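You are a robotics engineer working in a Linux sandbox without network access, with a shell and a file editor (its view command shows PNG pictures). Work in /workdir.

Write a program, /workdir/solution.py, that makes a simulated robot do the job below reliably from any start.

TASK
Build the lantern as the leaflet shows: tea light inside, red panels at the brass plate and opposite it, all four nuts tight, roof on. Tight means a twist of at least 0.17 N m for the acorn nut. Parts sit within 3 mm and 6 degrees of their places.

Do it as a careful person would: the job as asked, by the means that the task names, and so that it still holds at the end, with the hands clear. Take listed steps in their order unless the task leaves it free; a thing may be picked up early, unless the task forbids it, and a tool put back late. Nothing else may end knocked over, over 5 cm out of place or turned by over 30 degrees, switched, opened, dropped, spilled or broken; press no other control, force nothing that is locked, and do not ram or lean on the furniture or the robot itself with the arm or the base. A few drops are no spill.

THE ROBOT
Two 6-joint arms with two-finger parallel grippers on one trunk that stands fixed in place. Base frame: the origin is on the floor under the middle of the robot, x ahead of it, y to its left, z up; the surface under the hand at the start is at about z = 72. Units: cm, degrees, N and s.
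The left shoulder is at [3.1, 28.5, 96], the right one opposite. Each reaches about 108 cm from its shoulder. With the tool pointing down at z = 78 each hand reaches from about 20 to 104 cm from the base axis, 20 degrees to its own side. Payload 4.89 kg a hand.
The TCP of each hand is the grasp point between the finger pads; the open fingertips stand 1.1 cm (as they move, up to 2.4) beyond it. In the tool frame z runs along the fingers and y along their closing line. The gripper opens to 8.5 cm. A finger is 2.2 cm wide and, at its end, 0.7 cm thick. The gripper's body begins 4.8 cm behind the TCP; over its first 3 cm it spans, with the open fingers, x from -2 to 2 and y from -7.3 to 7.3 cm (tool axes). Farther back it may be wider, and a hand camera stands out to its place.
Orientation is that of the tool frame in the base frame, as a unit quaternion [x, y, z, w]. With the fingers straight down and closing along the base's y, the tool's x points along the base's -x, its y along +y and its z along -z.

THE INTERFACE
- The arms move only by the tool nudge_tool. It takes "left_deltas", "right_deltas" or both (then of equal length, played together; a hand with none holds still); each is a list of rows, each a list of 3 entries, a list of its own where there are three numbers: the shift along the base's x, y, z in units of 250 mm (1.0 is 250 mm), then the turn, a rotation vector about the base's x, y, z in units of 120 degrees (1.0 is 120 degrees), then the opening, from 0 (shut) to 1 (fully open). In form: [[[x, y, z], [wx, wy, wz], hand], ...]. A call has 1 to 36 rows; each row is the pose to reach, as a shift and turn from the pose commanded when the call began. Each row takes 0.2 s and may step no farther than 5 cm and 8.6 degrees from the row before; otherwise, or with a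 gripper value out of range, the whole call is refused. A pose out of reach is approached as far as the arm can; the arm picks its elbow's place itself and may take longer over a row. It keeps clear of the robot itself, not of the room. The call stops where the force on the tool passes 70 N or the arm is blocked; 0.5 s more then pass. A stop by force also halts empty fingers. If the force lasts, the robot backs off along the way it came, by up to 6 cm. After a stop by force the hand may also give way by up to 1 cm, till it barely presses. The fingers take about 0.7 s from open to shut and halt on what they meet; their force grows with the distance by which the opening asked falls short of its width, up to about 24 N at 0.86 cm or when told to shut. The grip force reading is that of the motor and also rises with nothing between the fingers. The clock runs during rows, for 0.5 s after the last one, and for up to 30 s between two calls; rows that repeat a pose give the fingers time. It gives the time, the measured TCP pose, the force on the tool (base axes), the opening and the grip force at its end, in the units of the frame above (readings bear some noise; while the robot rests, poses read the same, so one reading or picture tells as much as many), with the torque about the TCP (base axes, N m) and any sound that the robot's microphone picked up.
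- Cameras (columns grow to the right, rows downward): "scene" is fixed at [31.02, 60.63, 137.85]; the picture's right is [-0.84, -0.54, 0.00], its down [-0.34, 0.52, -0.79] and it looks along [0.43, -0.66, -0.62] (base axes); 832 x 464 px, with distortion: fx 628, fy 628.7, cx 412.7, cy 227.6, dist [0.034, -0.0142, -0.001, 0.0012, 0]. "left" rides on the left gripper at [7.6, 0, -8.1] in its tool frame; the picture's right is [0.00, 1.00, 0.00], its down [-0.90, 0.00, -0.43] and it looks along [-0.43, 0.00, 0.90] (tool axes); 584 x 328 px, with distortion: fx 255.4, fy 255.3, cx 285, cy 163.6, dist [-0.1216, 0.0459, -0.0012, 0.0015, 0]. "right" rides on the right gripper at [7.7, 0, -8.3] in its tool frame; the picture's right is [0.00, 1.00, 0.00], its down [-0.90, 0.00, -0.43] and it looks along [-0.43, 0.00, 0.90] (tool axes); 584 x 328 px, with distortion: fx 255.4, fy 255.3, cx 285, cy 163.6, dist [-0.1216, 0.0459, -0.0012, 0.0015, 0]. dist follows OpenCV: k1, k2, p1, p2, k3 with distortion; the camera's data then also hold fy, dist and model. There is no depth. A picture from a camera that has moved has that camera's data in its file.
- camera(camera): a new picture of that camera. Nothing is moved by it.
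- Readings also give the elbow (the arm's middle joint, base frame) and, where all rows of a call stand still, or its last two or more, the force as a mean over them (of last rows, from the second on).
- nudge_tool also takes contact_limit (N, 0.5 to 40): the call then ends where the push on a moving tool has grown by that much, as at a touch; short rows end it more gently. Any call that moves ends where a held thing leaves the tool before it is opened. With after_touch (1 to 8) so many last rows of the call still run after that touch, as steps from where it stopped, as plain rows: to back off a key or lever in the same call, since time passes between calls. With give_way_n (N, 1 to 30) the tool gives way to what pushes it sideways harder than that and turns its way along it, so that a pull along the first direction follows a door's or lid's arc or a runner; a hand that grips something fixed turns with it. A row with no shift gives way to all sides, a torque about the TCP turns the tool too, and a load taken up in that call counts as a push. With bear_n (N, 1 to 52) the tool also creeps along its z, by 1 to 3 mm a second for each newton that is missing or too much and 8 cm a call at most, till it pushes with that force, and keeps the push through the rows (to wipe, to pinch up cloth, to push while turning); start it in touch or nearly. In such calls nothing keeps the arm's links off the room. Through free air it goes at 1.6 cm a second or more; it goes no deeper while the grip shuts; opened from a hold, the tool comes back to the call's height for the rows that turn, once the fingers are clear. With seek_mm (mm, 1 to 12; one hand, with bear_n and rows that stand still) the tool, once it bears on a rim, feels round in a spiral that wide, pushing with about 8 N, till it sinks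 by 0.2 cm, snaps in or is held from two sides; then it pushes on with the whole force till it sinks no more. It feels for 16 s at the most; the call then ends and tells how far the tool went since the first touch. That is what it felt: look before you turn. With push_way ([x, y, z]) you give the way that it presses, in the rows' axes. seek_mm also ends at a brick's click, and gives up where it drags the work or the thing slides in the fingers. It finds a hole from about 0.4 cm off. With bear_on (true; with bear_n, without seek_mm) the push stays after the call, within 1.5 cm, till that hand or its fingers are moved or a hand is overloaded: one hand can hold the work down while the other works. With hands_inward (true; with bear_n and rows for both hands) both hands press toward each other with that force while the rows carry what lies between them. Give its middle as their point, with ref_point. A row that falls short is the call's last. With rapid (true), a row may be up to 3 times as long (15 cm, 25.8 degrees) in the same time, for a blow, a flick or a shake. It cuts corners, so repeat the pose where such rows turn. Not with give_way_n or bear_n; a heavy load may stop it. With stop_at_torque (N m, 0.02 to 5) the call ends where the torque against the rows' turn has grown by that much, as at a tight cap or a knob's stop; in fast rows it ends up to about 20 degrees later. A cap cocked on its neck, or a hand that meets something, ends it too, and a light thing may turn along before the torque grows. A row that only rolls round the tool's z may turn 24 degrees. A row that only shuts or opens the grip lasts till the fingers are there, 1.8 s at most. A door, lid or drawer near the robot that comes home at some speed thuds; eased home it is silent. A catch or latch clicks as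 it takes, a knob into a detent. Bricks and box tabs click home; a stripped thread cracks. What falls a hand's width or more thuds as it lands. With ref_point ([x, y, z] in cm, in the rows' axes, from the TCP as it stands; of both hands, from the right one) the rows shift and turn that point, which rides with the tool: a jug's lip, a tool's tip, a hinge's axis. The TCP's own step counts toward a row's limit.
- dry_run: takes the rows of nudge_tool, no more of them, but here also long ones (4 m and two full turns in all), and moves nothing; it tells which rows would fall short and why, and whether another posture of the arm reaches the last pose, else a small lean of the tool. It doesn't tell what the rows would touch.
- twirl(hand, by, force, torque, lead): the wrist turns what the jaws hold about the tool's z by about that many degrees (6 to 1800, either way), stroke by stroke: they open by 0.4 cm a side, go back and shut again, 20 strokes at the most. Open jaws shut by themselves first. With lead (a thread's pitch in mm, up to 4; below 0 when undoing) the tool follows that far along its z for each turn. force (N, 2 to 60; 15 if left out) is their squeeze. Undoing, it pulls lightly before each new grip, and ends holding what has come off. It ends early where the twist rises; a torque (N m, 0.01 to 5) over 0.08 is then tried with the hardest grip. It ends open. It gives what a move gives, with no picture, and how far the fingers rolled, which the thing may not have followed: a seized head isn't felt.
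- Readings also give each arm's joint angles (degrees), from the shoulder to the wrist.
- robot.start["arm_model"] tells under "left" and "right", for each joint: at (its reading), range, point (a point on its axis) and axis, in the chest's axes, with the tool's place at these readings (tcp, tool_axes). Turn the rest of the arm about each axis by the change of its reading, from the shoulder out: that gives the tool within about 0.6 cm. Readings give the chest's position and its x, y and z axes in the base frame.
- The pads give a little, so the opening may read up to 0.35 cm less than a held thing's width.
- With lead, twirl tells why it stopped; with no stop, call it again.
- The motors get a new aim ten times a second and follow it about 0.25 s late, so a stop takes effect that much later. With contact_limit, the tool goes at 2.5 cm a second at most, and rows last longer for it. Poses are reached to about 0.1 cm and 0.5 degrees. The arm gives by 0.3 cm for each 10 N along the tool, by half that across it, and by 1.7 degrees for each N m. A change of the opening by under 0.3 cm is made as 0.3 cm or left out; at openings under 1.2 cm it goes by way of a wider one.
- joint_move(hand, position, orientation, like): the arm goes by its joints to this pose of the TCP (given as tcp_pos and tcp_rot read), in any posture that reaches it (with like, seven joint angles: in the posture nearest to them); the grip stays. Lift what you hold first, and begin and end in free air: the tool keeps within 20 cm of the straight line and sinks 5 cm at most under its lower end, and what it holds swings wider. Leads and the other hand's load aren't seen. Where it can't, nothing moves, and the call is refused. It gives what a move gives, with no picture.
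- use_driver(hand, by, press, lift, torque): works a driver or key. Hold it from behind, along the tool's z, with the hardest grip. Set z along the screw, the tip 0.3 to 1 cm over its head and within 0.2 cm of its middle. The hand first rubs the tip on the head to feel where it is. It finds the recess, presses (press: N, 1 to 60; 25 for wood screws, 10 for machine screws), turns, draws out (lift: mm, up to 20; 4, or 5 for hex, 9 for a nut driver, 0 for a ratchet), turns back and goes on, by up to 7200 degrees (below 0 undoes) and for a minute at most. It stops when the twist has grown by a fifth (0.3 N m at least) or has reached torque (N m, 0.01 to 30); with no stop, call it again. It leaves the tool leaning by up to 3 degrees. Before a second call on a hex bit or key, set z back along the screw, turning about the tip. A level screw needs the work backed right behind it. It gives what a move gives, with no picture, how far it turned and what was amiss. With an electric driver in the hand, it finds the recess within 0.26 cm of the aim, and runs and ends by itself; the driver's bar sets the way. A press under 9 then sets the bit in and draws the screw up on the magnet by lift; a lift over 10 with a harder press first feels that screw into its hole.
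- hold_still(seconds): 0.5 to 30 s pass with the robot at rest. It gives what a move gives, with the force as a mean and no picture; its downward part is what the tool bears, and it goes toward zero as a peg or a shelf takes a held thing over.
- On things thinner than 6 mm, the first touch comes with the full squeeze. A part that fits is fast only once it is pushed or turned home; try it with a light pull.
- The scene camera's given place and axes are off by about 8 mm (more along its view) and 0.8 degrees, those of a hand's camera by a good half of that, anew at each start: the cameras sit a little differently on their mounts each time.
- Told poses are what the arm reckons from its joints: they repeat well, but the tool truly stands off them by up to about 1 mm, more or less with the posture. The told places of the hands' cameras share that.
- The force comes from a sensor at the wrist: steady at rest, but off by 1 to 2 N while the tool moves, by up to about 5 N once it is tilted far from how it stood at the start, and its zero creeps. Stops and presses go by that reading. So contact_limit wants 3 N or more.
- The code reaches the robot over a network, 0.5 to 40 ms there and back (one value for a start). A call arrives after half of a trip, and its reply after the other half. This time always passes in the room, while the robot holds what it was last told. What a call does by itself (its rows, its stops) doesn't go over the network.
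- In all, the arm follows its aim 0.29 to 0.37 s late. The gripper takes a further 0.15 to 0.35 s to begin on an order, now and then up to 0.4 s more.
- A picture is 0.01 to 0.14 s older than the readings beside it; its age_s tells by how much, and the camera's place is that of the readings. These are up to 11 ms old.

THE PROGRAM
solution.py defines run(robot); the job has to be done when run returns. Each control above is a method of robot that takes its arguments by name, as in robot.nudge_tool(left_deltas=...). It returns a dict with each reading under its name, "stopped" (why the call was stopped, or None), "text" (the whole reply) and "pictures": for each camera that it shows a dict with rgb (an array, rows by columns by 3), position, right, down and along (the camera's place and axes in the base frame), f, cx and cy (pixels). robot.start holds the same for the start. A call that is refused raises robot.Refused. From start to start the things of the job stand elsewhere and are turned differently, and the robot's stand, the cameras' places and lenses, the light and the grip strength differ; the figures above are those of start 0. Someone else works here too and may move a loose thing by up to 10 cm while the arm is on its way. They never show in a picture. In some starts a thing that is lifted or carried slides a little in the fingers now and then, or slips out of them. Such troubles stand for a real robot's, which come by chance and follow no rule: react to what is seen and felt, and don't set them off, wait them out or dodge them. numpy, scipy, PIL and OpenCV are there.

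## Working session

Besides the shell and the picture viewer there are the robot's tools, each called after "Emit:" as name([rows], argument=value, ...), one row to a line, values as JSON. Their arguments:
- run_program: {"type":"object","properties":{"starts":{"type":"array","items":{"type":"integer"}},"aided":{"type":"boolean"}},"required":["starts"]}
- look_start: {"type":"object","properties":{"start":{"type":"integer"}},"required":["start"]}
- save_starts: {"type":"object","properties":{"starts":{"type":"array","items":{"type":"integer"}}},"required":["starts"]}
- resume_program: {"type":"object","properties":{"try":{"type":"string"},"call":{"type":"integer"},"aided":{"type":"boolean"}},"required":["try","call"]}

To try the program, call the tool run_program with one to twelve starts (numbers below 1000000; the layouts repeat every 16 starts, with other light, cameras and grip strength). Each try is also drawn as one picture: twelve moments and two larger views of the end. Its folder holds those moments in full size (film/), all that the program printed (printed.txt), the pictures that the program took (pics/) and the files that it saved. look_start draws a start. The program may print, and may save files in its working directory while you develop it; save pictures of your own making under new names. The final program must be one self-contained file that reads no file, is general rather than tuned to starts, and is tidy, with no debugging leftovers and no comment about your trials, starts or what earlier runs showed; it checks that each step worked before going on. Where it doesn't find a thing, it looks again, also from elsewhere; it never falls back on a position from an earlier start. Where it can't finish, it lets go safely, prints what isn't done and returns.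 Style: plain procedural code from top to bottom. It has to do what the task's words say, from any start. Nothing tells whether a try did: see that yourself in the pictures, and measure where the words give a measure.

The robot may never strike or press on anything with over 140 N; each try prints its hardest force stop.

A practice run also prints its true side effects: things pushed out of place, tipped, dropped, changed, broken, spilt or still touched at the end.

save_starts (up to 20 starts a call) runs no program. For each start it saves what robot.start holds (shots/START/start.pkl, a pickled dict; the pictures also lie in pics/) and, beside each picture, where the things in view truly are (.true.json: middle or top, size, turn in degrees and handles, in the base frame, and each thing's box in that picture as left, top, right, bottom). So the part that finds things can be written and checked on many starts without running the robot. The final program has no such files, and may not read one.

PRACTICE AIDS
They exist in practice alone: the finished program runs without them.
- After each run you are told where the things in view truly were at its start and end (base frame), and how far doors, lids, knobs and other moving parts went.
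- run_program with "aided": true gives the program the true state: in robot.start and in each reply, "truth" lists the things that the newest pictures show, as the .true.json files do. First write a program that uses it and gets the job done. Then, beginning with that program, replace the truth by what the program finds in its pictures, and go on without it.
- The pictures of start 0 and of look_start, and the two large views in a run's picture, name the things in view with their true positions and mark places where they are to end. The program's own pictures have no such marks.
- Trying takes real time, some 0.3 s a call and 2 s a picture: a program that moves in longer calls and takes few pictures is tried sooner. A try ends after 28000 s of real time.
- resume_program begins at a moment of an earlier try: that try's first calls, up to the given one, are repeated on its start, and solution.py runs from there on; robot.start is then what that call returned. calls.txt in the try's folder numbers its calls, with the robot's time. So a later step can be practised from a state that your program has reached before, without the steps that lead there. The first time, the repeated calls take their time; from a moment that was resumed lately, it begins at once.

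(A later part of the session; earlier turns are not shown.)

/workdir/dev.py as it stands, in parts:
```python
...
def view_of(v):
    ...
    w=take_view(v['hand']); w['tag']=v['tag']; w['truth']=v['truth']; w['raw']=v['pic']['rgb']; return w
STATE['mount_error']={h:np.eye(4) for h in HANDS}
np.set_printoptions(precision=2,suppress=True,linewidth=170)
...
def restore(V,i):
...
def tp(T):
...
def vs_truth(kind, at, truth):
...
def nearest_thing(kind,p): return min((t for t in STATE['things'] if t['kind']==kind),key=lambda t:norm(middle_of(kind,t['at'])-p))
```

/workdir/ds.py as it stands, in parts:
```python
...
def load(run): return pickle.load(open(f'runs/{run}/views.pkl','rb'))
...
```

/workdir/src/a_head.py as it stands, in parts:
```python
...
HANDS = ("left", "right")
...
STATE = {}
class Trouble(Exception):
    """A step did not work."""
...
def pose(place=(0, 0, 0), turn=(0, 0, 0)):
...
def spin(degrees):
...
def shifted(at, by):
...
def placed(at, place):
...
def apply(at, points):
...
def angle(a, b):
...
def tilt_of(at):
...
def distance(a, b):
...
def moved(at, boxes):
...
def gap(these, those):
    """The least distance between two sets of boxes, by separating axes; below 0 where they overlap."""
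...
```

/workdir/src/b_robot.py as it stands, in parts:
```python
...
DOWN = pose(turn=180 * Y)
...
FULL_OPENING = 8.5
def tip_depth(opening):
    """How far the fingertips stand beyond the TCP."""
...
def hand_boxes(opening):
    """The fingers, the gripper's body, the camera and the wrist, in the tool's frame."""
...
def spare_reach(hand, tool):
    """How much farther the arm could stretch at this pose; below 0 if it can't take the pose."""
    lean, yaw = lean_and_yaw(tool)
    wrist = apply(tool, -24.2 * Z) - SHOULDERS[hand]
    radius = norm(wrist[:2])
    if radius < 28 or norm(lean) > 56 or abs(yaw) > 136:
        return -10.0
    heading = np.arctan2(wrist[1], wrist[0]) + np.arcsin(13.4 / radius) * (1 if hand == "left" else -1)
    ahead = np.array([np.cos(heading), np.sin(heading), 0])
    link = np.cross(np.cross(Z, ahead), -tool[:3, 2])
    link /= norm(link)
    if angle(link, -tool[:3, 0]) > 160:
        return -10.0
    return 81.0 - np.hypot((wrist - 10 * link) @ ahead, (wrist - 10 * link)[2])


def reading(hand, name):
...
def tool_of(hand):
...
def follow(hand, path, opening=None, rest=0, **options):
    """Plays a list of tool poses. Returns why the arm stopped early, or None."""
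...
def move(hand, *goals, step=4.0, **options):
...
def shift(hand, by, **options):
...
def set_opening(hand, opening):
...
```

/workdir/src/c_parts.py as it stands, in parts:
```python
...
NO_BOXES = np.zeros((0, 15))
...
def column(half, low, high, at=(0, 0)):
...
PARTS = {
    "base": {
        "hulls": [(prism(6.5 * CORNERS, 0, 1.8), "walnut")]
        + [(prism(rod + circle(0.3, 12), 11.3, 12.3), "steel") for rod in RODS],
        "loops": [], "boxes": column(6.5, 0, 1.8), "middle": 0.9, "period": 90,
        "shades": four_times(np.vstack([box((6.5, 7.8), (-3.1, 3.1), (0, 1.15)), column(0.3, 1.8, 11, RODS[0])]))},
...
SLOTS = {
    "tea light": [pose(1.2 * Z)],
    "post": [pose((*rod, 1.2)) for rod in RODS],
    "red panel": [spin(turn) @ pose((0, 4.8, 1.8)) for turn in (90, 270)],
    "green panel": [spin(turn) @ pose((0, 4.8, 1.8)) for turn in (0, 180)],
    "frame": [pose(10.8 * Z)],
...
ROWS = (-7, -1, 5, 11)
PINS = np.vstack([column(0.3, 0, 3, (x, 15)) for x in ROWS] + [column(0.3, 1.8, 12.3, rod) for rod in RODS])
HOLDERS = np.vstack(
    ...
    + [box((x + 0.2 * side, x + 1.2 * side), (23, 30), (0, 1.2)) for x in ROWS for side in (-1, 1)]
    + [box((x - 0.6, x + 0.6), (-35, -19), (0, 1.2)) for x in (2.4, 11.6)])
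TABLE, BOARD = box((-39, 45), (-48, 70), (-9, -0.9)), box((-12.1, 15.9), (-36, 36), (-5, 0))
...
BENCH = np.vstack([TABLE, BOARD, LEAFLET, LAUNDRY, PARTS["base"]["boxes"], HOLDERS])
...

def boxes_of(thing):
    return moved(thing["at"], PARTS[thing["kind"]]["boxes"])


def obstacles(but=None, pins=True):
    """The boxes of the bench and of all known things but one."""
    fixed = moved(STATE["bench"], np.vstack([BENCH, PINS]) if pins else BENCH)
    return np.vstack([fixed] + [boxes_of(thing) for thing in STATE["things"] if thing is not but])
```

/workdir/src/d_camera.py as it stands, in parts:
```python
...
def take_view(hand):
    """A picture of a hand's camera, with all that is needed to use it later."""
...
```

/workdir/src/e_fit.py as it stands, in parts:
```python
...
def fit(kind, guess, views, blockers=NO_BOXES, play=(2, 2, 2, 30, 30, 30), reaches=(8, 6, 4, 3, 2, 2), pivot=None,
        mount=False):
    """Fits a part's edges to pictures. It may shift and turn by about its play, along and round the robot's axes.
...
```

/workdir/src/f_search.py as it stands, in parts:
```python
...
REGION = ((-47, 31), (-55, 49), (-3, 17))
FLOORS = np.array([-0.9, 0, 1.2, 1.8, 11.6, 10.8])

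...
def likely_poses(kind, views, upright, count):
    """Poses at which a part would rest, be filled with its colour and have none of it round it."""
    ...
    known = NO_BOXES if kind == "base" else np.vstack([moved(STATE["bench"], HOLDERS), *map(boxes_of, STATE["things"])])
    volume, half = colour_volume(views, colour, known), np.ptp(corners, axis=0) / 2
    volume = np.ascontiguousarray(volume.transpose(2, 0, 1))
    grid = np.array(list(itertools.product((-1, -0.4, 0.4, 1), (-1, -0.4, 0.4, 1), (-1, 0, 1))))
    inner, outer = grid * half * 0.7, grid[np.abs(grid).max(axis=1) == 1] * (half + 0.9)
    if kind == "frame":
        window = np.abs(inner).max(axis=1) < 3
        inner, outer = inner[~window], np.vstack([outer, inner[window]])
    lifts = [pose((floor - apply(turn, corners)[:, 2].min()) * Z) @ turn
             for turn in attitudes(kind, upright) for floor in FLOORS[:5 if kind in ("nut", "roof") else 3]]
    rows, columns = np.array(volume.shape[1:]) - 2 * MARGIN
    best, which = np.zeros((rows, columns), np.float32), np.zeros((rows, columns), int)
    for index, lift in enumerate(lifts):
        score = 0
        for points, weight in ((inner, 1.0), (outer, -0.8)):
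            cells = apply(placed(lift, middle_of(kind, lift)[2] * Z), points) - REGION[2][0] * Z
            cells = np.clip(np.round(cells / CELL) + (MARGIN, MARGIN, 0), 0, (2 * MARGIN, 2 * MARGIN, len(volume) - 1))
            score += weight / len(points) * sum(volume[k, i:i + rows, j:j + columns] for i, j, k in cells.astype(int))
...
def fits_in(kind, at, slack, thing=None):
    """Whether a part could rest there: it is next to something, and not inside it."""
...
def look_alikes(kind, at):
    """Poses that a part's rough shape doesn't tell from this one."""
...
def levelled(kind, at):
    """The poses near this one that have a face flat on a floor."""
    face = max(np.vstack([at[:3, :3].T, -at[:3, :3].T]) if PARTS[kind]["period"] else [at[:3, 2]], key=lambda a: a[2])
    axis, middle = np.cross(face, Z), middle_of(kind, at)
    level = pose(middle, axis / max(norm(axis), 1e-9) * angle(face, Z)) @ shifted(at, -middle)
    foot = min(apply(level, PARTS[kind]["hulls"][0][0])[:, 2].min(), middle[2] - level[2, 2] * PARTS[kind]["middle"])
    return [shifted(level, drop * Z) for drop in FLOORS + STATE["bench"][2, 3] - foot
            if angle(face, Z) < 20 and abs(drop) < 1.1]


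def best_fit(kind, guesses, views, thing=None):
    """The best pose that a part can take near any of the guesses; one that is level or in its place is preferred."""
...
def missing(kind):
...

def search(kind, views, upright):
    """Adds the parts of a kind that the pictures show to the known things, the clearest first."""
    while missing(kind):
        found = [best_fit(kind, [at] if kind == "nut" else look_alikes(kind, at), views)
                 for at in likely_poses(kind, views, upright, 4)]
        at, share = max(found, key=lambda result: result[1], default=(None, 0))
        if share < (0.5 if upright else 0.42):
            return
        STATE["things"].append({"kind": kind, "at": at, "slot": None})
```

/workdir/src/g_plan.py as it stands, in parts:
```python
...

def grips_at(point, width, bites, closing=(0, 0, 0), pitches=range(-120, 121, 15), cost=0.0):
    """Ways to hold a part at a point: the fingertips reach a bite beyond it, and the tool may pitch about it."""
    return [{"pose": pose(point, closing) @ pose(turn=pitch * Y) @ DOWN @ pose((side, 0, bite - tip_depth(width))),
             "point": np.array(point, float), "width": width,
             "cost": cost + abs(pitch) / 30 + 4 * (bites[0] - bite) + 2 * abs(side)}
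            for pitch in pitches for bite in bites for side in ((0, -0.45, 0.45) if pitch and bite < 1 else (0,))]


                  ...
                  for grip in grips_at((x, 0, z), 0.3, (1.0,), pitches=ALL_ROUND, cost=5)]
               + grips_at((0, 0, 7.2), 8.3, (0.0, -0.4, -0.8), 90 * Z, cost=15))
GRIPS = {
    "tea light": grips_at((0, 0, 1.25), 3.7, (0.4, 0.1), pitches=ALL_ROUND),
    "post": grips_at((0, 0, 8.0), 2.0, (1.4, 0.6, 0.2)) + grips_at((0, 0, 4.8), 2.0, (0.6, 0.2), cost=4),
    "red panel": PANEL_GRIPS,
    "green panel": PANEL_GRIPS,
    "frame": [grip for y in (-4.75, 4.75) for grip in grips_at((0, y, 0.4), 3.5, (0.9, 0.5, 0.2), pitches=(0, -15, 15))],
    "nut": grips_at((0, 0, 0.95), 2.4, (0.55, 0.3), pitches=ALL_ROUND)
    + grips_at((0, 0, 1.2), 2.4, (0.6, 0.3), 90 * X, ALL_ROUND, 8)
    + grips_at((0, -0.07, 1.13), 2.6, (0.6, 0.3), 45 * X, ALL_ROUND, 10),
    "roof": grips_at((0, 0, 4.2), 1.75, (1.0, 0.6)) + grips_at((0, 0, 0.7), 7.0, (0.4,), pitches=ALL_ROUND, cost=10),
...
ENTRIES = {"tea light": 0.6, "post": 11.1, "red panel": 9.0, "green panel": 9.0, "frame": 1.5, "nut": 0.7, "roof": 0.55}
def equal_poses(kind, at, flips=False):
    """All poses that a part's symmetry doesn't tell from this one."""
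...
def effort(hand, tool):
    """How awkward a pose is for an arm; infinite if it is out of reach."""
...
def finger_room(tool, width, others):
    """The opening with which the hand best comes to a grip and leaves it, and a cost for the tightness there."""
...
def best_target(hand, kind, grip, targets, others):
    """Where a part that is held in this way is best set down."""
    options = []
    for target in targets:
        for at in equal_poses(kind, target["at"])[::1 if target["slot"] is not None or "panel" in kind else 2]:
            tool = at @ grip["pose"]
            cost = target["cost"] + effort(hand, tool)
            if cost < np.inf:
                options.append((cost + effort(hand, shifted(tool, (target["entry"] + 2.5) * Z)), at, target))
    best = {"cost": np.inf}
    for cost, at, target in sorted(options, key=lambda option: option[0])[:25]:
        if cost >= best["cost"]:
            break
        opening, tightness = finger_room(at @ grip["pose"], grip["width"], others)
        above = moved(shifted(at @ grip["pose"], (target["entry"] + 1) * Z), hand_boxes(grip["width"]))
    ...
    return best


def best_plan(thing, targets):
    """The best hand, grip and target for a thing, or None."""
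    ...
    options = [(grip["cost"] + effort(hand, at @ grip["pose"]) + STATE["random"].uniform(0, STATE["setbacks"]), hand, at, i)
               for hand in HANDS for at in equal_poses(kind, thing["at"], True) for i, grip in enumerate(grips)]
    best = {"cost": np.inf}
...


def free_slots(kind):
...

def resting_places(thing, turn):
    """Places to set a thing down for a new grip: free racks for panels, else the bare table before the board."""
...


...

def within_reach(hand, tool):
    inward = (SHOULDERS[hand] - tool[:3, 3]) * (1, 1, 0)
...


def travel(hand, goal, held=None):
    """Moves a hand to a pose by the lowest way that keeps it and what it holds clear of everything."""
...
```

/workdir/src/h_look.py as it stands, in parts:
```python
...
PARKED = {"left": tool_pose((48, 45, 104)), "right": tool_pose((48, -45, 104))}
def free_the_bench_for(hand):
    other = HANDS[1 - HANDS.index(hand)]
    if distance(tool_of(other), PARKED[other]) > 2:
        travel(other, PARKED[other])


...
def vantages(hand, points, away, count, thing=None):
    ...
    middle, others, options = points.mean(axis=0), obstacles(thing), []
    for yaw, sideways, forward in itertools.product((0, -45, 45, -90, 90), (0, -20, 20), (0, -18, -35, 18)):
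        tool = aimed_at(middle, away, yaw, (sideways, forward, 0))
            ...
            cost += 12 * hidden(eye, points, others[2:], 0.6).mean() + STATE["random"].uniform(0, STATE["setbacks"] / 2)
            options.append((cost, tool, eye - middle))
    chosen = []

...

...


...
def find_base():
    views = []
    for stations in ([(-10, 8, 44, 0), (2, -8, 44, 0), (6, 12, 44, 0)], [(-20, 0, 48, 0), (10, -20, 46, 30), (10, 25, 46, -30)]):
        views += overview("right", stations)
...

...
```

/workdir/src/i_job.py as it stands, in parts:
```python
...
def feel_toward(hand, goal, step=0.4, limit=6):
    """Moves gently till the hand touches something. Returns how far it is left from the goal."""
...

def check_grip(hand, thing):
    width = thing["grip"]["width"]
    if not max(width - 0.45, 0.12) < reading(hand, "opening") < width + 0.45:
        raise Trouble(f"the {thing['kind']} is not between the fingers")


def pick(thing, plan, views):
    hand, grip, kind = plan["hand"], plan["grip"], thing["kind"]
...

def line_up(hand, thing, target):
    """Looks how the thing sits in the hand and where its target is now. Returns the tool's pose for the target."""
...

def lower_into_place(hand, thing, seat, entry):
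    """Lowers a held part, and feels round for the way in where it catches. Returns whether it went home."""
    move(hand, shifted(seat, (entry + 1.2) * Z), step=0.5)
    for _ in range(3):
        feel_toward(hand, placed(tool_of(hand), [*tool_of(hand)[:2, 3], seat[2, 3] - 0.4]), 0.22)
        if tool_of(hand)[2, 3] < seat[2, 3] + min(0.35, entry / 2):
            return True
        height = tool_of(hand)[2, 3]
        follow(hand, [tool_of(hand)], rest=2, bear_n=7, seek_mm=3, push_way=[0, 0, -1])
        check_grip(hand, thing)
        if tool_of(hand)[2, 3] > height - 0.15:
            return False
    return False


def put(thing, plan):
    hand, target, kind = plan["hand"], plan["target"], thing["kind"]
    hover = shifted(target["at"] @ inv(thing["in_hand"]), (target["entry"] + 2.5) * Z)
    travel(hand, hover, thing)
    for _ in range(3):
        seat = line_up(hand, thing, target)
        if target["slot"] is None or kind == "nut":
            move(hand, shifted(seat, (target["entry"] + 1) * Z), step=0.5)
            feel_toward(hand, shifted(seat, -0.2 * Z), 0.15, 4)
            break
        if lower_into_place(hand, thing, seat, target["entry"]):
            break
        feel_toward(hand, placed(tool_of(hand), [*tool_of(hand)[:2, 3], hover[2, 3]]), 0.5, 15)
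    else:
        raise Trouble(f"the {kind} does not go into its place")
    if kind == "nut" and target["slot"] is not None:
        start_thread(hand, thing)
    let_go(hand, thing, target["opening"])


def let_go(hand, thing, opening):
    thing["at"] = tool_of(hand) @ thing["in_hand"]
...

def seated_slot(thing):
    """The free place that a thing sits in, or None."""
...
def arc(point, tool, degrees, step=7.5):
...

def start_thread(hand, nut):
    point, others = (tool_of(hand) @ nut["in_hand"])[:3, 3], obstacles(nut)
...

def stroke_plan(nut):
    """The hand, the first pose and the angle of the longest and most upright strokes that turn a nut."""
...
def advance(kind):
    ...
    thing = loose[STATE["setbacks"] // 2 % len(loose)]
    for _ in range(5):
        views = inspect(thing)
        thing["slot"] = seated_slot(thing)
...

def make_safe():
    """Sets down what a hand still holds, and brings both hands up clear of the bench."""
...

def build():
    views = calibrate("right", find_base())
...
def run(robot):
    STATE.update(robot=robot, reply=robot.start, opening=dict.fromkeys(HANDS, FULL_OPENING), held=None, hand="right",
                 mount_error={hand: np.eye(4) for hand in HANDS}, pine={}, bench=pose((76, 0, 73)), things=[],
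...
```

View /workdir/v/m.png

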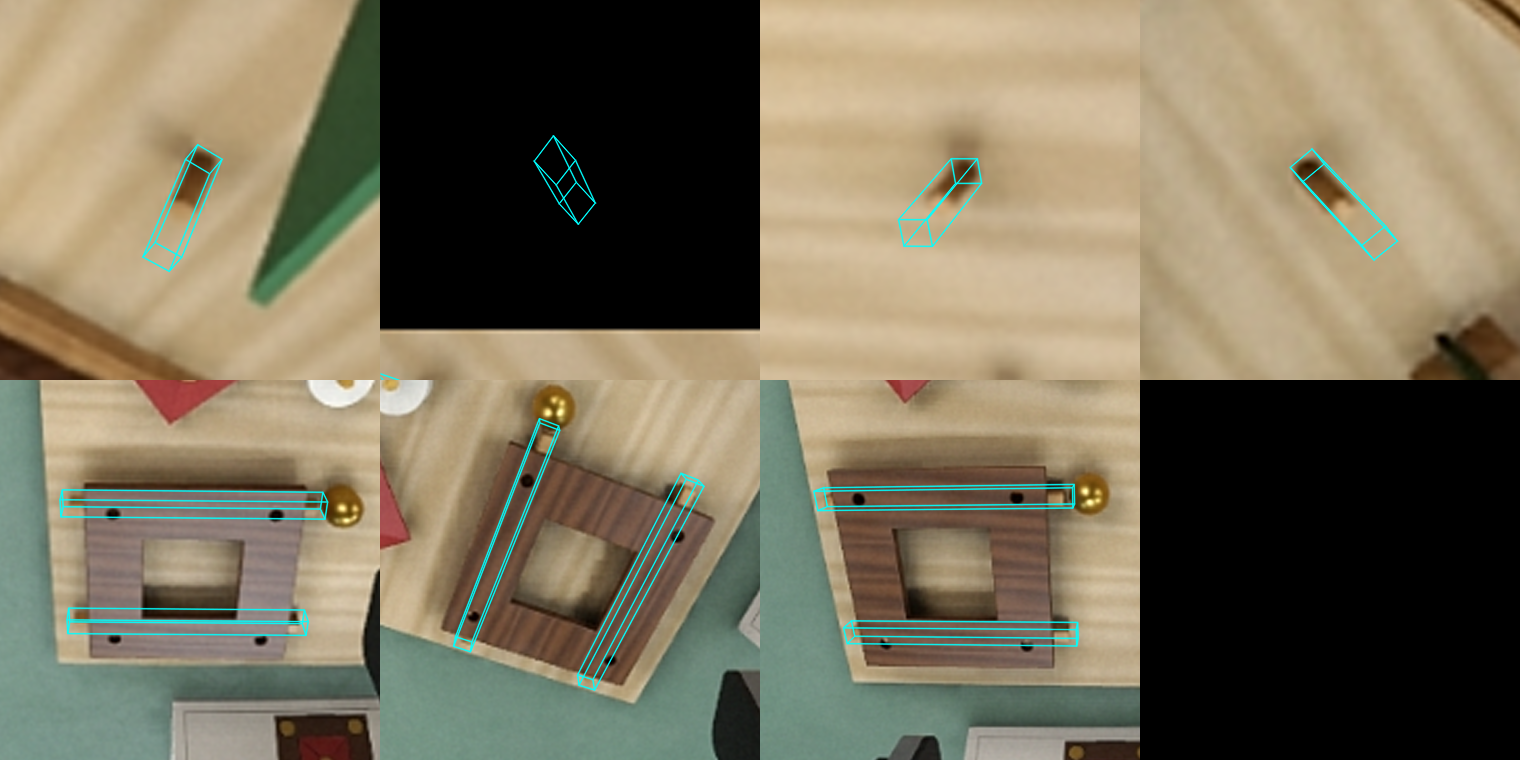

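```bash
cd /workdir && python3 - <<'E'
def sub(p,old,new):
    s=open(p).read(); assert old in s,(p,old); open(p,'w').write(s.replace(old,new))
def subfn(p,start,end,new):
    s=open(p).read(); a=s.index(start); b=s.index(end,a) if end else len(s); open(p,'w').write(s[:a]+new+s[b:])
sub('src/c_parts.py','column(0.3, 0, 3, (x, 15))','column(0.3, 0, 1.7, (x, 15))')
sub('src/c_parts.py','(-35, -19), (0, 1.2)) for x in (2.4, 11.6)','(-34.6, -19.4), (0, 1.2)) for x in (2.3, 11.7)')
subfn('src/c_parts.py','def obstacles',None,'''def obstacles(but=None, pins=True):
    """The boxes of the bench, of all known things but one, and of a hand that holds something out."""
    boxes = [moved(STATE["bench"], np.vstack([BENCH, PINS]) if pins else BENCH)]
    if STATE["giver"]:
        boxes.append(moved(tool_of(STATE["giver"]), hand_boxes(reading(STATE["giver"], "opening"))))
    return np.vstack(boxes + [boxes_of(thing) for thing in STATE["things"] if thing is not but])


''')
sub('src/b_robot.py','''    if angle(link, -tool[:3, 0]) > 160:
        return -10.0
    return 81.0 - np.hypot((wrist - 10 * link) @ ahead, (wrist - 10 * link)[2])
''','''    forearm_end = wrist - 10 * link
    if angle(link, -tool[:3, 0]) > 160 or forearm_end[2] < -15:
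        return -10.0
    return 81.0 - np.hypot(forearm_end @ ahead, forearm_end[2])
''')
sub('src/f_search.py','''    face = max(np.vstack([at[:3, :3].T, -at[:3, :3].T]) if PARTS[kind]["period"] else [at[:3, 2]], key=lambda a: a[2])
''','''    upward = at[:3, :3] @ (at[2, 0], at[2, 1], 0) / max(norm(at[2, :2]), 1e-9)
    rims = [np.cos(tilt) * at[:3, 2] + np.sin(tilt) * upward for tilt in np.radians([0, 45, 90, 123, 180])]
    face = max(np.vstack([at[:3, :3].T, -at[:3, :3].T]) if PARTS[kind]["period"] else rims, key=lambda way: way[2])
''')
sub('src/f_search.py','''    foot = min(apply(level, PARTS[kind]["hulls"][0][0])[:, 2].min(), middle[2] - level[2, 2] * PARTS[kind]["middle"])
    return [shifted(level, drop * Z) for drop in FLOORS + STATE["bench"][2, 3] - foot
''','''    return [shifted(level, drop * Z) for drop in FLOORS + STATE["bench"][2, 3] - foot_of(kind, level)
''')
sub('src/c_parts.py','''def boxes_of(thing):''','''def foot_of(kind, at):
    """The height of a part's lowest point."""
    return min(apply(at, corners)[:, 2].min() for corners, _ in PARTS[kind]["hulls"] + [([0 * Z], None)])


def boxes_of(thing):''')
sub('src/f_search.py','''pose((floor - apply(turn, corners)[:, 2].min()) * Z) @ turn
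             for turn in attitudes(kind, upright) for floor in FLOORS[:5 if kind in ("nut", "roof") else 3]]''','''pose((floor - foot_of(kind, turn)) * Z) @ turn
             for turn in attitudes(kind, upright) for floor in FLOORS[:3 if upright and kind != "nut" else None]]''')
sub('src/f_search.py','FLOORS = np.array([-0.9, 0, 1.2, 1.8, 11.6, 10.8])','FLOORS = np.array([-0.9, 0, 1.2, 1.8, 10.8, 11.6, 12.3])')
subfn('src/f_search.py','def search',None,'''def search(kind, views, upright, former):
    """Adds the parts of a kind that the pictures show to the known things, the clearest first."""
    while missing(kind):
        guesses = likely_poses(kind, views, upright, 4) + [thing["at"] for thing in former if thing["kind"] == kind]
        found = [best_fit(kind, [at] if kind == "nut" else look_alikes(kind, at), views)
                 for at in guesses if fits_in(kind, at, 1.3)]
        at, share = max(found, key=lambda result: result[1], default=(None, 0))
        if share < (0.5 if upright else 0.42):
            return
        STATE["things"].append({"kind": kind, "at": at, "slot": None})


''')
sub('src/h_look.py','''    views = []
    for stations in rounds:''','''    views, former = [], [thing for thing in STATE["things"] if thing["slot"] is None]
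    for stations in rounds:''')
sub('src/h_look.py','search(kind, views, upright)','search(kind, views, upright, former)')
sub('src/h_look.py','if distance(tool_of(other), PARKED[other]) > 2:','if other != STATE["giver"] and distance(tool_of(other), PARKED[other]) > 2:')
sub('src/h_look.py','''            options.append((cost, tool, eye - middle))
''','''            if thing is not None and "panel" in thing["kind"]:
                cost += max(0, 45 - abs(90 - angle(eye - middle, thing["at"][:3, 1]))) / 3
            options.append((cost, tool, eye - middle))
''')
sub('src/h_look.py','(0, -18, -35, 18)','(0, -18, -35, 18)')

# planning
sub('src/g_plan.py','''               + grips_at((0, 0, 7.2), 8.3, (0.0, -0.4, -0.8), 90 * Z, cost=15))''',
'''               + [grip for z in (4.45, 3.0, 5.5, 1.6) for grip in
                  grips_at((0, 0, z), 8.3, (0.6, 0.3, 0.05), 90 * Z, (90, -90), 8 + abs(z - 4.45))])''')
sub('src/g_plan.py','for side in ((0, -0.45, 0.45) if pitch and bite < 1 else (0,))]','for side in ((0, -0.45, 0.45) if pitch % 90 and bite < 1 else (0,))]')
sub('src/g_plan.py','''               for hand in HANDS for at in''','''               for hand in HANDS if hand != STATE["giver"] for at in''')
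sub('src/g_plan.py','''        for at in equal_poses(kind, target["at"])[::1 if target["slot"] is not None or "panel" in kind else 2]:
            tool = at @ grip["pose"]
''','''        for at in equal_poses(kind, target["at"]) if target.get("giver", hand) == hand else ():
            tool = at @ grip["pose"]
''')
subfn('src/g_plan.py','def resting_places','def within_reach','''def resting_places(thing, tilt):
    """Places on the bare table before the board where a thing can be set down with a tilt."""
    kind, places = thing["kind"], []
    others = np.vstack([boxes_of(other) for other in STATE["things"] if other is not thing] + [NO_BOXES])
    for heading in range(0, 360, 90 if tilt else 360):
        turn = spin(heading) @ pose(turn=tilt * X) @ pose(-PARTS[kind]["middle"] * Z)
        spots = [STATE["bench"] @ pose((x, y, -0.9 - foot_of(kind, turn))) for x in (-21, -27) for y in (-12, 0, 12, -24, 24)]
        places += [at @ turn for at in spots if gap(moved(at, column(6.5, -3, 5)), others) > 1][:3]
    return places


def halfway_targets(thing):
    """Lists of places where a thing can wait for a better grip, the most useful first."""
    kind, bench = thing["kind"], STATE["bench"]
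    if "panel" in kind:
        others = np.vstack([boxes_of(other) for other in STATE["things"] if other is not thing] + [NO_BOXES])
        racks = [bench @ pose((x, 26.5, 0), 90 * Z) for x in ROWS]
        yield [{"at": at, "slot": None, "entry": 1.2, "cost": distance(at, thing["at"]) / 30}
               for at in racks if gap(moved(at, PARTS[kind]["boxes"]), others) > 1]
        yield [{"at": pose((bench[0, 3] - 22, 0, bench[2, 3] + 8), 45 * side * X), "slot": None, "entry": 0, "cost": 0, "giver": hand}
               for hand, side in zip(HANDS, (1, -1))]
    for tilt in {"nut": (0, 12, 24, 45, 90, 123), "tea light": (0, 15, 30, 90), "roof": (0, 15, 30, 90), "post": (0, 90), "frame": (0,)}.get(kind, (90,)):
        yield [{"at": at, "slot": None, "entry": 1.2, "cost": distance(at, thing["at"]) / 30} for at in resting_places(thing, tilt)]


def plan_for(thing):
    """Plans to put a thing in its place, or failing that to bring it to where it can be gripped better."""
    kind = thing["kind"]
    slots = [{"at": STATE["base"] @ SLOTS[kind][slot], "slot": slot, "entry": ENTRIES[kind], "cost": 0} for slot in free_slots(kind)]
    if kind == "nut":
        slots = sorted(slots, key=lambda slot: abs(slot["at"][0, 3] - thing["at"][0, 3])) if tilt_of(thing["at"]) < 5 else []
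    for targets in itertools.chain([slots[:1]], halfway_targets(thing)):
        plan = targets and best_plan(thing, targets)
        if plan:
            return plan
    raise Trouble(f"there is no way to grip the {kind}")


''')

subfn('src/i_job.py','def pick','def line_up','''def reach_over_edges(hand, tool, others):
    """Brings the jaws round a thing that they hardly span: one finger goes down first and pushes it along a little."""
    tip = tip_depth(FULL_OPENING)
    side = max((-1, 1), key=lambda side: gap(moved(tool @ pose((0, 0.5 * side, -0.3)), hand_boxes(FULL_OPENING)), others))
    finger = pose((0, side * FULL_OPENING / 2, tip))

    def hooked(out, roll, depth):
        return tool @ pose((0, side * out, depth)) @ finger @ pose(turn=side * roll * X) @ inv(finger)

    move(hand, hooked(0.35, 7, -2), step=1)
    depth = 0.3 - feel_toward(hand, hooked(0.35, 7, 0.3), 0.12, 3)
    move(hand, hooked(-0.22, 7, depth), step=0.2)
    move(hand, hooked(-0.22, 3.5, depth), hooked(-0.22, 0, depth))


def pick(thing, plan, views):
    hand, grip, kind = plan["hand"], plan["grip"], thing["kind"]
    free_the_bench_for(hand)
    set_opening(hand, plan["opening"])
    travel(hand, plan["at"] @ grip["pose"] @ pose(-5 * Z))
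    view, blockers = take_view(hand), obstacles(thing)[2:]
    at, _ = fit(kind, plan["at"], views + [view] * 2, blockers, (0.3, 0.3, 0.03, 0.3, 0.3, 3), (5, 3, 2, 2))
    if fit(kind, at, [view], blockers, (0.1, 0.1, 0.1, 1, 1, 1), (3, 3))[1] < 0.25:
        raise Trouble(f"the {kind} has been moved")
    tool = at @ grip["pose"]
    if grip["width"] > FULL_OPENING - 0.5:
        reach_over_edges(hand, tool, obstacles(thing))
    elif feel_toward(hand, tool @ pose(-2.5 * Z), 0.5) > 0.3 or feel_toward(hand, tool, 0.25, 5) > 0.3:
        raise Trouble(f"the fingers met something on their way to the {kind}")
    set_opening(hand, max(grip["width"] - 1.5, 0))
    check_grip(hand, kind, grip)
    if STATE["giver"]:
        let_go(STATE["giver"], thing, FULL_OPENING)
    in_hand = inv(tool_of(hand)) @ at
    thing.update(grip=grip, in_hand=shifted(in_hand, -apply(in_hand, grip["point"])[1] * Y))
    STATE["held"] = hand, thing
    rises = (rise for rise in np.arange(1.5, 13, 0.5)
             if gap(moved(shifted(at, rise * Z), PARTS[kind]["boxes"]), obstacles(thing)) > 0.6)
    if feel_toward(hand, within_reach(hand, shifted(tool_of(hand), next(rises, 3) * Z)), 0.5, 15) > 0.5:
        raise Trouble(f"the {kind} is caught")


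def hand_over(thing, plan):
    """Holds a thing out, and takes it with the other hand. Returns that hand's plan."""
    giver = plan["hand"]
    travel(giver, plan["target"]["at"] @ inv(thing["in_hand"]), thing)
    check_grip(giver, thing["kind"], thing["grip"])
    thing["at"], STATE["giver"] = tool_of(giver) @ thing["in_hand"], giver
    plan = plan_for(thing)
    pick(thing, plan, [])
    free_the_bench_for(plan["hand"])
    return plan


''')
sub('src/i_job.py','''def check_grip(hand, thing):
    width = thing["grip"]["width"]
    if not max(width - 0.45, 0.12) < reading(hand, "opening") < width + 0.45:
        raise Trouble(f"the {thing['kind']} is not between the fingers")
''','''def check_grip(hand, kind, grip):
    if not max(grip["width"] - 0.45, 0.12) < reading(hand, "opening") < grip["width"] + 0.45:
        raise Trouble(f"the {kind} is not between the fingers")
''')
sub('src/i_job.py','    check_grip(hand, thing)\n    guess','    check_grip(hand, kind, thing["grip"])\n    guess')
subfn('src/i_job.py','def lower_into_place','def seated_slot','''def lower_into_place(hand, thing, seat, entry):
    """Lowers a held part, and feels round for the way in where it catches. Returns whether it went home."""
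    move(hand, shifted(seat, (entry + 1.2) * Z), step=0.5)
    for _ in range(3):
        feel_toward(hand, placed(tool_of(hand), [*tool_of(hand)[:2, 3], seat[2, 3] - 0.6]), 0.22 if entry > 2 else 0.12, 5)
        if tool_of(hand)[2, 3] < seat[2, 3] + min(0.9, entry / 2):
            return True
        height = tool_of(hand)[2, 3]
        follow(hand, [tool_of(hand)], rest=2, bear_n=7, seek_mm=3, push_way=[0, 0, -1])
        check_grip(hand, thing["kind"], thing["grip"])
        if tool_of(hand)[2, 3] > height - 0.15:
            return False
    return False


def put(hand, thing, target):
    kind, threaded = thing["kind"], thing["kind"] == "nut" and target["slot"] is not None
    hover = shifted(target["at"] @ inv(thing["in_hand"]), (target["entry"] + 2.5) * Z)
    travel(hand, hover, thing)
    for _ in range(3):
        seat = line_up(hand, thing, target)
        if start_thread(hand, thing, seat) if threaded else lower_into_place(hand, thing, seat, target["entry"]):
            let_go(hand, thing, target["opening"])
            return
        feel_toward(hand, placed(tool_of(hand), [*tool_of(hand)[:2, 3], hover[2, 3]]), 0.5, 15)
    raise Trouble(f"the {kind} does not go into its place")


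def let_go(hand, thing, opening):
    thing["at"] = tool_of(hand) @ thing["in_hand"]
    set_opening(hand, opening)
    STATE["held"] = STATE["giver"] = None
    move(hand, tool_of(hand) @ pose(-5 * Z), step=1)


''')
subfn('src/i_job.py','def start_thread','def stroke_plan','''def start_thread(hand, nut, seat):
    """Sets a held nut on its rod and turns it. Returns whether it then stands a light pull."""
    move(hand, shifted(seat, 1.7 * Z), step=0.5)
    feel_toward(hand, seat, 0.1, 4)
    point, others = (tool_of(hand) @ nut["in_hand"])[:3, 3], obstacles(nut)
    path = list(itertools.takewhile(lambda tool: spare_reach(hand, tool) > 0 and gap(moved(tool, hand_boxes(2.4)), others) > 0,
                                    arc(point, tool_of(hand), -240)))
    if path:
        follow(hand, path, stop_at_torque=0.15)
    feel_toward(hand, shifted(tool_of(hand), 0.6 * Z), 0.1, 4)
    return reading(hand, "ft_force")[2] < -2 or bool(STATE["reply"]["stopped"])


''')
sub('src/i_job.py','''        put(thing, plan)
''','''        if "giver" in plan["target"]:
            plan = hand_over(thing, plan)
        put(plan["hand"], thing, plan["target"])
''')
subfn('src/i_job.py','def make_safe','def build','''def set_aside(hand, thing):
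    """Sets a held thing down in a free place, or failing that right below the hand."""
    try:
        for targets in halfway_targets(thing):
            target = best_target(hand, thing["kind"], thing["grip"], [t for t in targets if "giver" not in t], obstacles(thing))
            if target["cost"] < np.inf:
                put(hand, thing, target)
                return
    except Trouble as trouble:
        print(f"Setback: {trouble}.")
    if reading(hand, "opening") > max(thing["grip"]["width"] - 0.45, 0.12):
        shift(hand, -25 * Z, step=0.5, contact_limit=4)
        let_go(hand, thing, thing["grip"]["width"] + 1.2)


def withdraw(hand):
    if tool_of(hand)[2, 3] < STATE["bench"][2, 3] + 20:
        set_opening(hand, max(STATE["opening"][hand], reading(hand, "opening") + 1.2))
        move(hand, tool_of(hand) @ pose(-4 * Z), step=1)
        move(hand, within_reach(hand, placed(tool_of(hand), [*tool_of(hand)[:2, 3], STATE["bench"][2, 3] + 21])), step=2)


def make_safe():
    """Sets down what a hand still holds, and brings both hands up clear of the bench."""
    holder, thing = STATE["held"] or (None, None)
    for hand in sorted(HANDS, key=lambda hand: hand == holder):
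        if hand == holder and reading(hand, "opening") > max(thing["grip"]["width"] - 0.45, 0.12):
            STATE["giver"] = None
            free_the_bench_for(hand)
            set_aside(hand, thing)
        withdraw(hand)
    STATE["held"] = STATE["giver"] = None


''')
sub('src/i_job.py','held=None, hand="right",','held=None, giver=None, hand="right",')
sub('dev.py',"STATE['mount_error']={h:np.eye(4) for h in HANDS}","STATE['mount_error']={h:np.eye(4) for h in HANDS}; STATE['giver']=None")
E
cat > t11.py <<'E'
exec(open('dev.py').read())
V=load('017_start4'); restore(V,90); W=[view_of(V[i]) for i in (90,91)]
th=nearest_thing('red panel',np.array([79,19,74])); th['at'],q=best_fit('red panel',look_alikes('red panel',th['at']),W,th); print(q,vs_truth('red panel',th['at'],W[0]['truth']))
def show(p): print(p['hand'], f"cost {p['cost']:.1f} w {p['grip']['width']} pt {p['grip']['point']} o {p['opening']:.1f}/{p['target']['opening']:.1f}", tp(p['at'] @ p['grip']['pose']), '-> slot', p['target']['slot'],p['target'].get('giver'), tp(p['target']['at'] @ p['grip']['pose']))
t0=time.time(); p=plan_for(th); show(p); print(time.time()-t0)
T=p['target']['at']@p['grip']['pose']; h=p['hand']
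STATE['reply']=dict(STATE['reply']); STATE['reply'].update({h+'_tcp_pos':T[:3,3],h+'_tcp_rot':Rotation.from_matrix(T[:3,:3]).as_quat(),h+'_opening':8.3}); STATE['giver']=h; th['at']=p['target']['at']
show(plan_for(th))
E
python3 t11.py; python3 t7.py 0 8 13 | grep -E "nut|strokes|roof"
```

```text
0.8031090608499577 [79.12 19.14 74.29] tilt 81 yaw 36.2 err [ 0.12  0.04 -0.01] true tilt 81 yaw -136.0
0 nut 5.8s right cost 14.7 w 2.4 o 4.8/4.8 [ 61.51 -13.3   74.66] yaw -0 lean [-0. 45.] -> slot None [ 53.82 -10.2   74.83] yaw -0 lean [ -0. -33.]
0 nut 2.2s right cost 5.5 w 2.4 o 4.8/4.8 [ 55.33 -10.2   74.87] yaw -0 lean [ 0. 12.] -> slot None [ 55.   -10.2   74.77] yaw 0 lean [ 0. -0.]
0 nut 1.6s left cost 6.2 w 2.4 o 4.8/4.8 [ 55.   -10.2   74.77] yaw 0 lean [ 0. -0.] -> slot 1 [71.2   6.6  87.27] yaw 0 lean [ 0. -0.]
   strokes right [71.2   6.6  87.22] yaw 120 lean [0. 0.] 225 1.0s
0 nut 1.6s right cost 8.6 w 2.4 o 4.8/4.8 [ 78.5  -15.2   75.67] yaw 60 lean [ 0. -0.] -> slot 0 [80.8   6.6  87.27] yaw 0 lean [ 0. -0.]
   strokes right [80.8   6.6  87.22] yaw 120 lean [0. 0.] 225 0.8s
0 nut 1.7s right cost 8.9 w 2.4 o 4.8/4.8 [81.73 -9.86 75.85] yaw 60 lean [13. -8.] -> slot 3 [80.26 -3.   87.45] yaw 0 lean [  0. -15.]
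   strokes right [80.8  -3.   87.22] yaw 120 lean [0. 0.] 225 0.8s
0 nut 5.0s right cost 17.3 w 2.4 o 4.8/4.8 [93.56 -8.5  75.26] yaw 0 lean [ -0. -12.] -> slot None [ 53.29 -10.2   74.66] yaw 0 lean [ -0. -45.]
0 nut 6.8s right cost 15.7 w 2.4 o 4.8/4.8 [ 56.17 -10.2   74.77] yaw -0 lean [-0. 30.] -> slot None [ 53.71 -10.2   74.81] yaw -0 lean [ -0. -48.]
0 nut 2.1s right cost 5.5 w 2.4 o 4.8/4.8 [ 55.33 -10.2   74.87] yaw -0 lean [ 0. 12.] -> slot None [ 55.   -10.2   74.77] yaw 0 lean [ 0. -0.]
0 nut 1.2s right cost 5.5 w 2.4 o 4.8/4.8 [ 55.   -10.2   74.77] yaw 0 lean [ 0. -0.] -> slot 2 [71.2  -3.   87.27] yaw 0 lean [ 0. -0.]
   strokes right [71.2  -3.   87.22] yaw 120 lean [0. 0.] 225 0.9s
0 roof 0.1s right cost 5.1 w 1.75 o 4.2/4.2 [ 52.1  -28.5   77.59] yaw -29 lean [-0. -0.] -> slot 0 [76.    1.8  89.54] yaw 0 lean [ 0. -0.]
8 nut 0.8s left cost 4.8 w 2.4 o 4.8/4.8 [74.   -0.7  75.67] yaw 30 lean [ 0. -0.] -> slot 1 [76.2  16.6  87.27] yaw 0 lean [ 0. -0.]
   strokes left [76.2  16.6  87.22] yaw 120 lean [0. 0.] 225 0.8s
8 nut 1.8s left cost 8.9 w 2.4 o 4.8/4.8 [78.53  0.74 75.85] yaw 60 lean [13. -8.] -> slot 2 [75.66  7.   87.45] yaw 0 lean [  0. -15.]
   strokes right [76.2   7.   87.22] yaw 120 lean [0. 0.] 225 0.9s
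8 nut 0.9s left cost 5.3 w 2.4 o 4.8/4.8 [82.5  -4.7  75.67] yaw -30 lean [-0. -0.] -> slot 0 [85.8  16.6  87.27] yaw 0 lean [ 0. -0.]
   strokes left [85.8  16.6  87.22] yaw 120 lean [0. 0.] 225 0.6s
8 nut 8.5s right cost 16.8 w 2.4 o 4.8/4.8 [98.15 -4.5  75.08] yaw 0 lean [ -0. -27.] -> slot None [58.85 -0.2  75.16] yaw 0 lean [ -0. -27.]
8 nut 9.2s left cost 14.4 w 2.4 o 4.8/4.8 [60.92 -0.2  75.05] yaw -0 lean [-0. 33.] -> slot None [58.36 23.8  74.7 ] yaw -0 lean [ -0. -45.]
8 nut 2.0s left cost 6.3 w 2.4 o 4.8/4.8 [60.86 23.8  75.03] yaw -0 lean [-0. 30.] -> slot None [59.46 23.8  74.95] yaw 0 lean [  0. -15.]
8 nut 0.9s left cost 4.6 w 2.4 o 4.8/4.8 [60.   23.8  74.77] yaw 0 lean [ 0. -0.] -> slot 3 [85.8   7.   87.27] yaw 0 lean [ 0. -0.]
   strokes left [85.8   7.   87.22] yaw 120 lean [0. 0.] 225 0.6s
8 roof 0.2s left cost 6.5 w 1.75 o 4.2/4.2 [ 72.   -18.6   78.49] yaw -7 lean [-0. -0.] -> slot 0 [81.   11.8  89.54] yaw 0 lean [ 0. -0.]
13 nut 0.9s left cost 4.8 w 2.4 o 4.8/4.8 [64.9  -2.   75.67] yaw 30 lean [ 0. -0.] -> slot 1 [66.2  16.6  87.27] yaw 0 lean [ 0. -0.]
   strokes right [66.2  16.6  87.22] yaw 120 lean [0. 0.] 225 0.9s
13 nut 1.2s left cost 5.5 w 2.4 o 4.8/4.8 [73.1  -5.9  75.67] yaw -75 lean [-0. -0.] -> slot 0 [75.8  16.6  87.27] yaw 0 lean [ 0. -0.]
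   strokes left [75.8  16.6  87.22] yaw 120 lean [0. 0.] 225 0.8s
13 nut 1.6s left cost 6.4 w 2.4 o 4.8/4.8 [76.   -0.7  75.67] yaw 90 lean [ 0. -0.] -> slot 3 [75.8   7.   87.27] yaw 0 lean [ 0. -0.]
   strokes right [75.8   7.   87.22] yaw 120 lean [0. 0.] 225 0.9s
13 nut 9.8s right cost 16.5 w 2.4 o 4.8/4.8 [88.75 -5.84 75.2 ] yaw -0 lean [15. -0.] -> slot None [48.36 -0.2  74.7 ] yaw -0 lean [ -0. -45.]
13 nut 3.1s left cost 8.2 w 2.4 o 4.8/4.8 [50.86 -0.2  75.03] yaw -0 lean [-0. 30.] -> slot None [49.46 23.8  74.95] yaw 0 lean [  0. -15.]
13 nut 1.1s left cost 4.4 w 2.4 o 4.8/4.8 [50.   23.8  74.77] yaw 0 lean [ 0. -0.] -> slot 2 [66.2   7.   87.27] yaw 0 lean [ 0. -0.]
   strokes right [66.2   7.   87.22] yaw 120 lean [0. 0.] 225 0.9s
13 roof 0.2s left cost 6.1 w 1.75 o 4.2/4.2 [ 63.   -19.5   78.49] yaw -14 lean [-0. -0.] -> slot 0 [71.   11.8  89.54] yaw 0 lean [ 0. -0.]Traceback (most recent call last):
  File "/workdir/t11.py", line 5, in <module>
    t0=time.time(); p=plan_for(th); show(p); print(time.time()-t0)
                      ~~~~~~~~^^^^
  File "g_plan.py", line 145, in plan_for
Trouble: there is no way to grip the red panel
```

```bash
cd /workdir && cat > t11b.py <<'E'
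exec(open('t11.py').read().split('t0=time')[0])
kind='red panel'; others=obstacles(th)
print('self gap',[round(gap(moved(g["pose"], hand_boxes(8.5)), PARTS[kind]["boxes"]),2) for g in GRIPS[kind] if g['width']>8])
for g in GRIPS[kind]:
    if g['width']>8 and g['cost']<12.6:
        for at in equal_poses(kind,th['at']):
            T=at@g['pose']
            if T[2,2]<0: print(g['point'],round(g['cost'],1),tp(T),[round(effort(h,T),1) for h in HANDS],finger_room(T,8.3,others),round(gap(moved(T,hand_boxes(8.3)),others),2))
for T in list(halfway_targets(th))[1]:
    for g in [g for g in GRIPS[kind] if g['width']>8][:6:3]:
        for at in equal_poses(kind,T['at']): print(T['giver'],tp(at@g['pose']),effort(T['giver'],at@g['pose']))
E
python3 t11b.py
```

```text
0.8031090608499577 [79.12 19.14 74.29] tilt 81 yaw 36.2 err [ 0.12  0.04 -0.01] true tilt 81 yaw -136.0
self gap [np.float64(0.1), np.float64(0.1), np.float64(0.1), np.float64(0.1), np.float64(0.1), np.float64(0.1), np.float64(0.1), np.float64(0.1), np.float64(0.1), np.float64(0.1), np.float64(0.1), np.float64(0.1), np.float64(0.1), np.float64(0.1), np.float64(0.1), np.float64(0.1), np.float64(0.1), np.float64(0.1), np.float64(0.1), np.float64(0.1), np.float64(0.1), np.float64(0.1), np.float64(0.1), np.float64(0.1)]
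[0.   0.   4.45] 11.0 [79.13 19.25 74.81] yaw 134 lean [-12.   0.] [np.float64(3.4), inf] (None, inf) -1.46
[0.   0.   4.45] 12.2 [79.13 19.31 75.1 ] yaw 134 lean [-12.   0.] [np.float64(3.3), inf] (None, inf) -1.49
[0.   0.   4.45] 11.0 [79.13 19.25 74.81] yaw -46 lean [-12.   0.] [np.float64(1.8), inf] (None, inf) -1.46
[0.   0.   4.45] 12.2 [79.13 19.31 75.1 ] yaw -46 lean [-12.   0.] [np.float64(1.8), inf] (None, inf) -1.49
[0. 0. 3.] 12.4 [78.11 20.26 74.6 ] yaw 134 lean [-12.   0.] [np.float64(3.3), inf] (None, inf) -2.89
[0. 0. 3.] 12.4 [78.11 20.26 74.6 ] yaw -46 lean [-12.   0.] [np.float64(1.7), inf] (None, inf) -2.89
[0.  0.  5.5] 12.1 [79.86 18.51 74.97] yaw 134 lean [-12.   0.] [np.float64(3.4), inf] (None, inf) -0.41
[0.  0.  5.5] 12.1 [79.86 18.51 74.97] yaw -46 lean [-12.   0.] [np.float64(1.8), inf] (None, inf) -0.41
left [49.05 -2.77 84.4 ] yaw 90 lean [-45.   0.] 4.548557822754967
left [49.05 -3.52 83.65] yaw -90 lean [135.  -0.] inf
left [49.05 -3.52 83.65] yaw 90 lean [135.  -0.] inf
left [49.05 -2.77 84.4 ] yaw -90 lean [-45.   0.] 4.548557822754968
right [49.05  3.52 83.65] yaw 90 lean [-135.    0.] inf
right [49.05  2.77 84.4 ] yaw -90 lean [45. -0.] 4.548557822754968
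right [49.05  2.77 84.4 ] yaw 90 lean [45. -0.] 4.548557822754968
right [49.05  3.52 83.65] yaw -90 lean [-135.    0.] inf
```

```bash
cd /workdir && cat > ed.py <<'E'
def sub(p,old,new):
    p='/workdir/src/'+p if '/' not in p else p
    s=open(p).read(); assert old in s,(p,old); open(p,'w').write(s.replace(old,new))
def subfn(p,start,end,new):
    p='/workdir/src/'+p if '/' not in p else p
    s=open(p).read(); a=s.index(start); b=s.index(end,a+1) if end else len(s); open(p,'w').write(s[:a]+new+s[b:])
E
python3 - <<'E'
from ed import *
subfn('g_plan.py','def grips_at','GRIPS = {\n    "tea','''def grips_at(point, width, bites, turned=np.eye(4), pitches=range(-120, 121, 15), cost=0.0):
    """Ways to hold a part at a point: the fingertips reach a bite beyond it, and the tool may pitch about it."""
    return [{"pose": pose(point) @ turned @ pose(turn=pitch * Y) @ DOWN @ pose((side, 0, bite - tip_depth(width))),
             "point": np.array(point, float), "width": width,
             "cost": cost + abs(pitch) / 30 + 4 * (bites[0] - bite) + 2 * abs(side)}
            for pitch in pitches for bite in bites
            for side in ((0, -0.45, 0.45) if pitch and bite < 1 and width < 4 else (0,))]


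def edge_grips(height, face, pitch):
    """Ways to hold a panel by its side edges, coming toward one of its faces."""
    bites = (np.array([0.6, 0.3, 0.08]) - 1.1 * abs(np.sin(np.radians(pitch)))) / np.cos(np.radians(pitch))
    return grips_at(height * Z, 8.3, bites, spin(90) @ pose(turn=90 * face * Y), [pitch],
                    8 + abs(height - 4.45) / 2 + abs(pitch) / 10)


ALL_ROUND = range(-180, 180, 15)
PANEL_GRIPS = (grips_at((0, 0, 7.6), 0.3, (1.2,))
               + [grip for x, z in ((-2.9, 7.6), (2.9, 7.6), (-2.9, 4.5), (2.9, 4.5), (-2.9, 1.4), (2.9, 1.4), (0, 1.4))
                  for grip in grips_at((x, 0, z), 0.3, (1.0,), pitches=ALL_ROUND, cost=5)]
               + [grip for way in itertools.product((4.45, 3, 5.9, 1.5, 7.4), (-1, 1), (0, -20, 20, -35, 35))
                  for grip in edge_grips(*way)])
''')
sub('g_plan.py','(0.6, 0.3), 90 * X, ALL_ROUND, 8)','(0.6, 0.3), pose(turn=90 * X), ALL_ROUND, 8)')
sub('g_plan.py','(0.6, 0.3), 45 * X, ALL_ROUND, 10)','(0.6, 0.3), pose(turn=45 * X), ALL_ROUND, 10)')
sub('g_plan.py','thing["at"]) / 30} for at in resting_places','thing["at"]) / 15} for at in resting_places')
sub('i_job.py','    for _ in range(5):\n        views = inspect','    for _ in range(7):\n        views = inspect')
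E
python3 t11.py
```

```text
0.8031090608499577 [79.12 19.14 74.29] tilt 81 yaw 36.2 err [ 0.12  0.04 -0.01] true tilt 81 yaw -136.0
left cost 22.3 w 8.3 pt [0.   0.   4.45] o 8.5/8.5 [79.75 18.79 75.65] yaw -48 lean [14. 24.] -> slot None None [62.78 28.32 78.21] yaw 0 lean [  0. -55.]
0.27829837799072266
right cost 25.4 w 0.3 pt [-2.9  0.   7.6] o 1.5/1.5 [64.04 25.06 81.81] yaw 90 lean [15.  0.] -> slot None None [64.04 25.06 81.81] yaw 90 lean [15.  0.]
```

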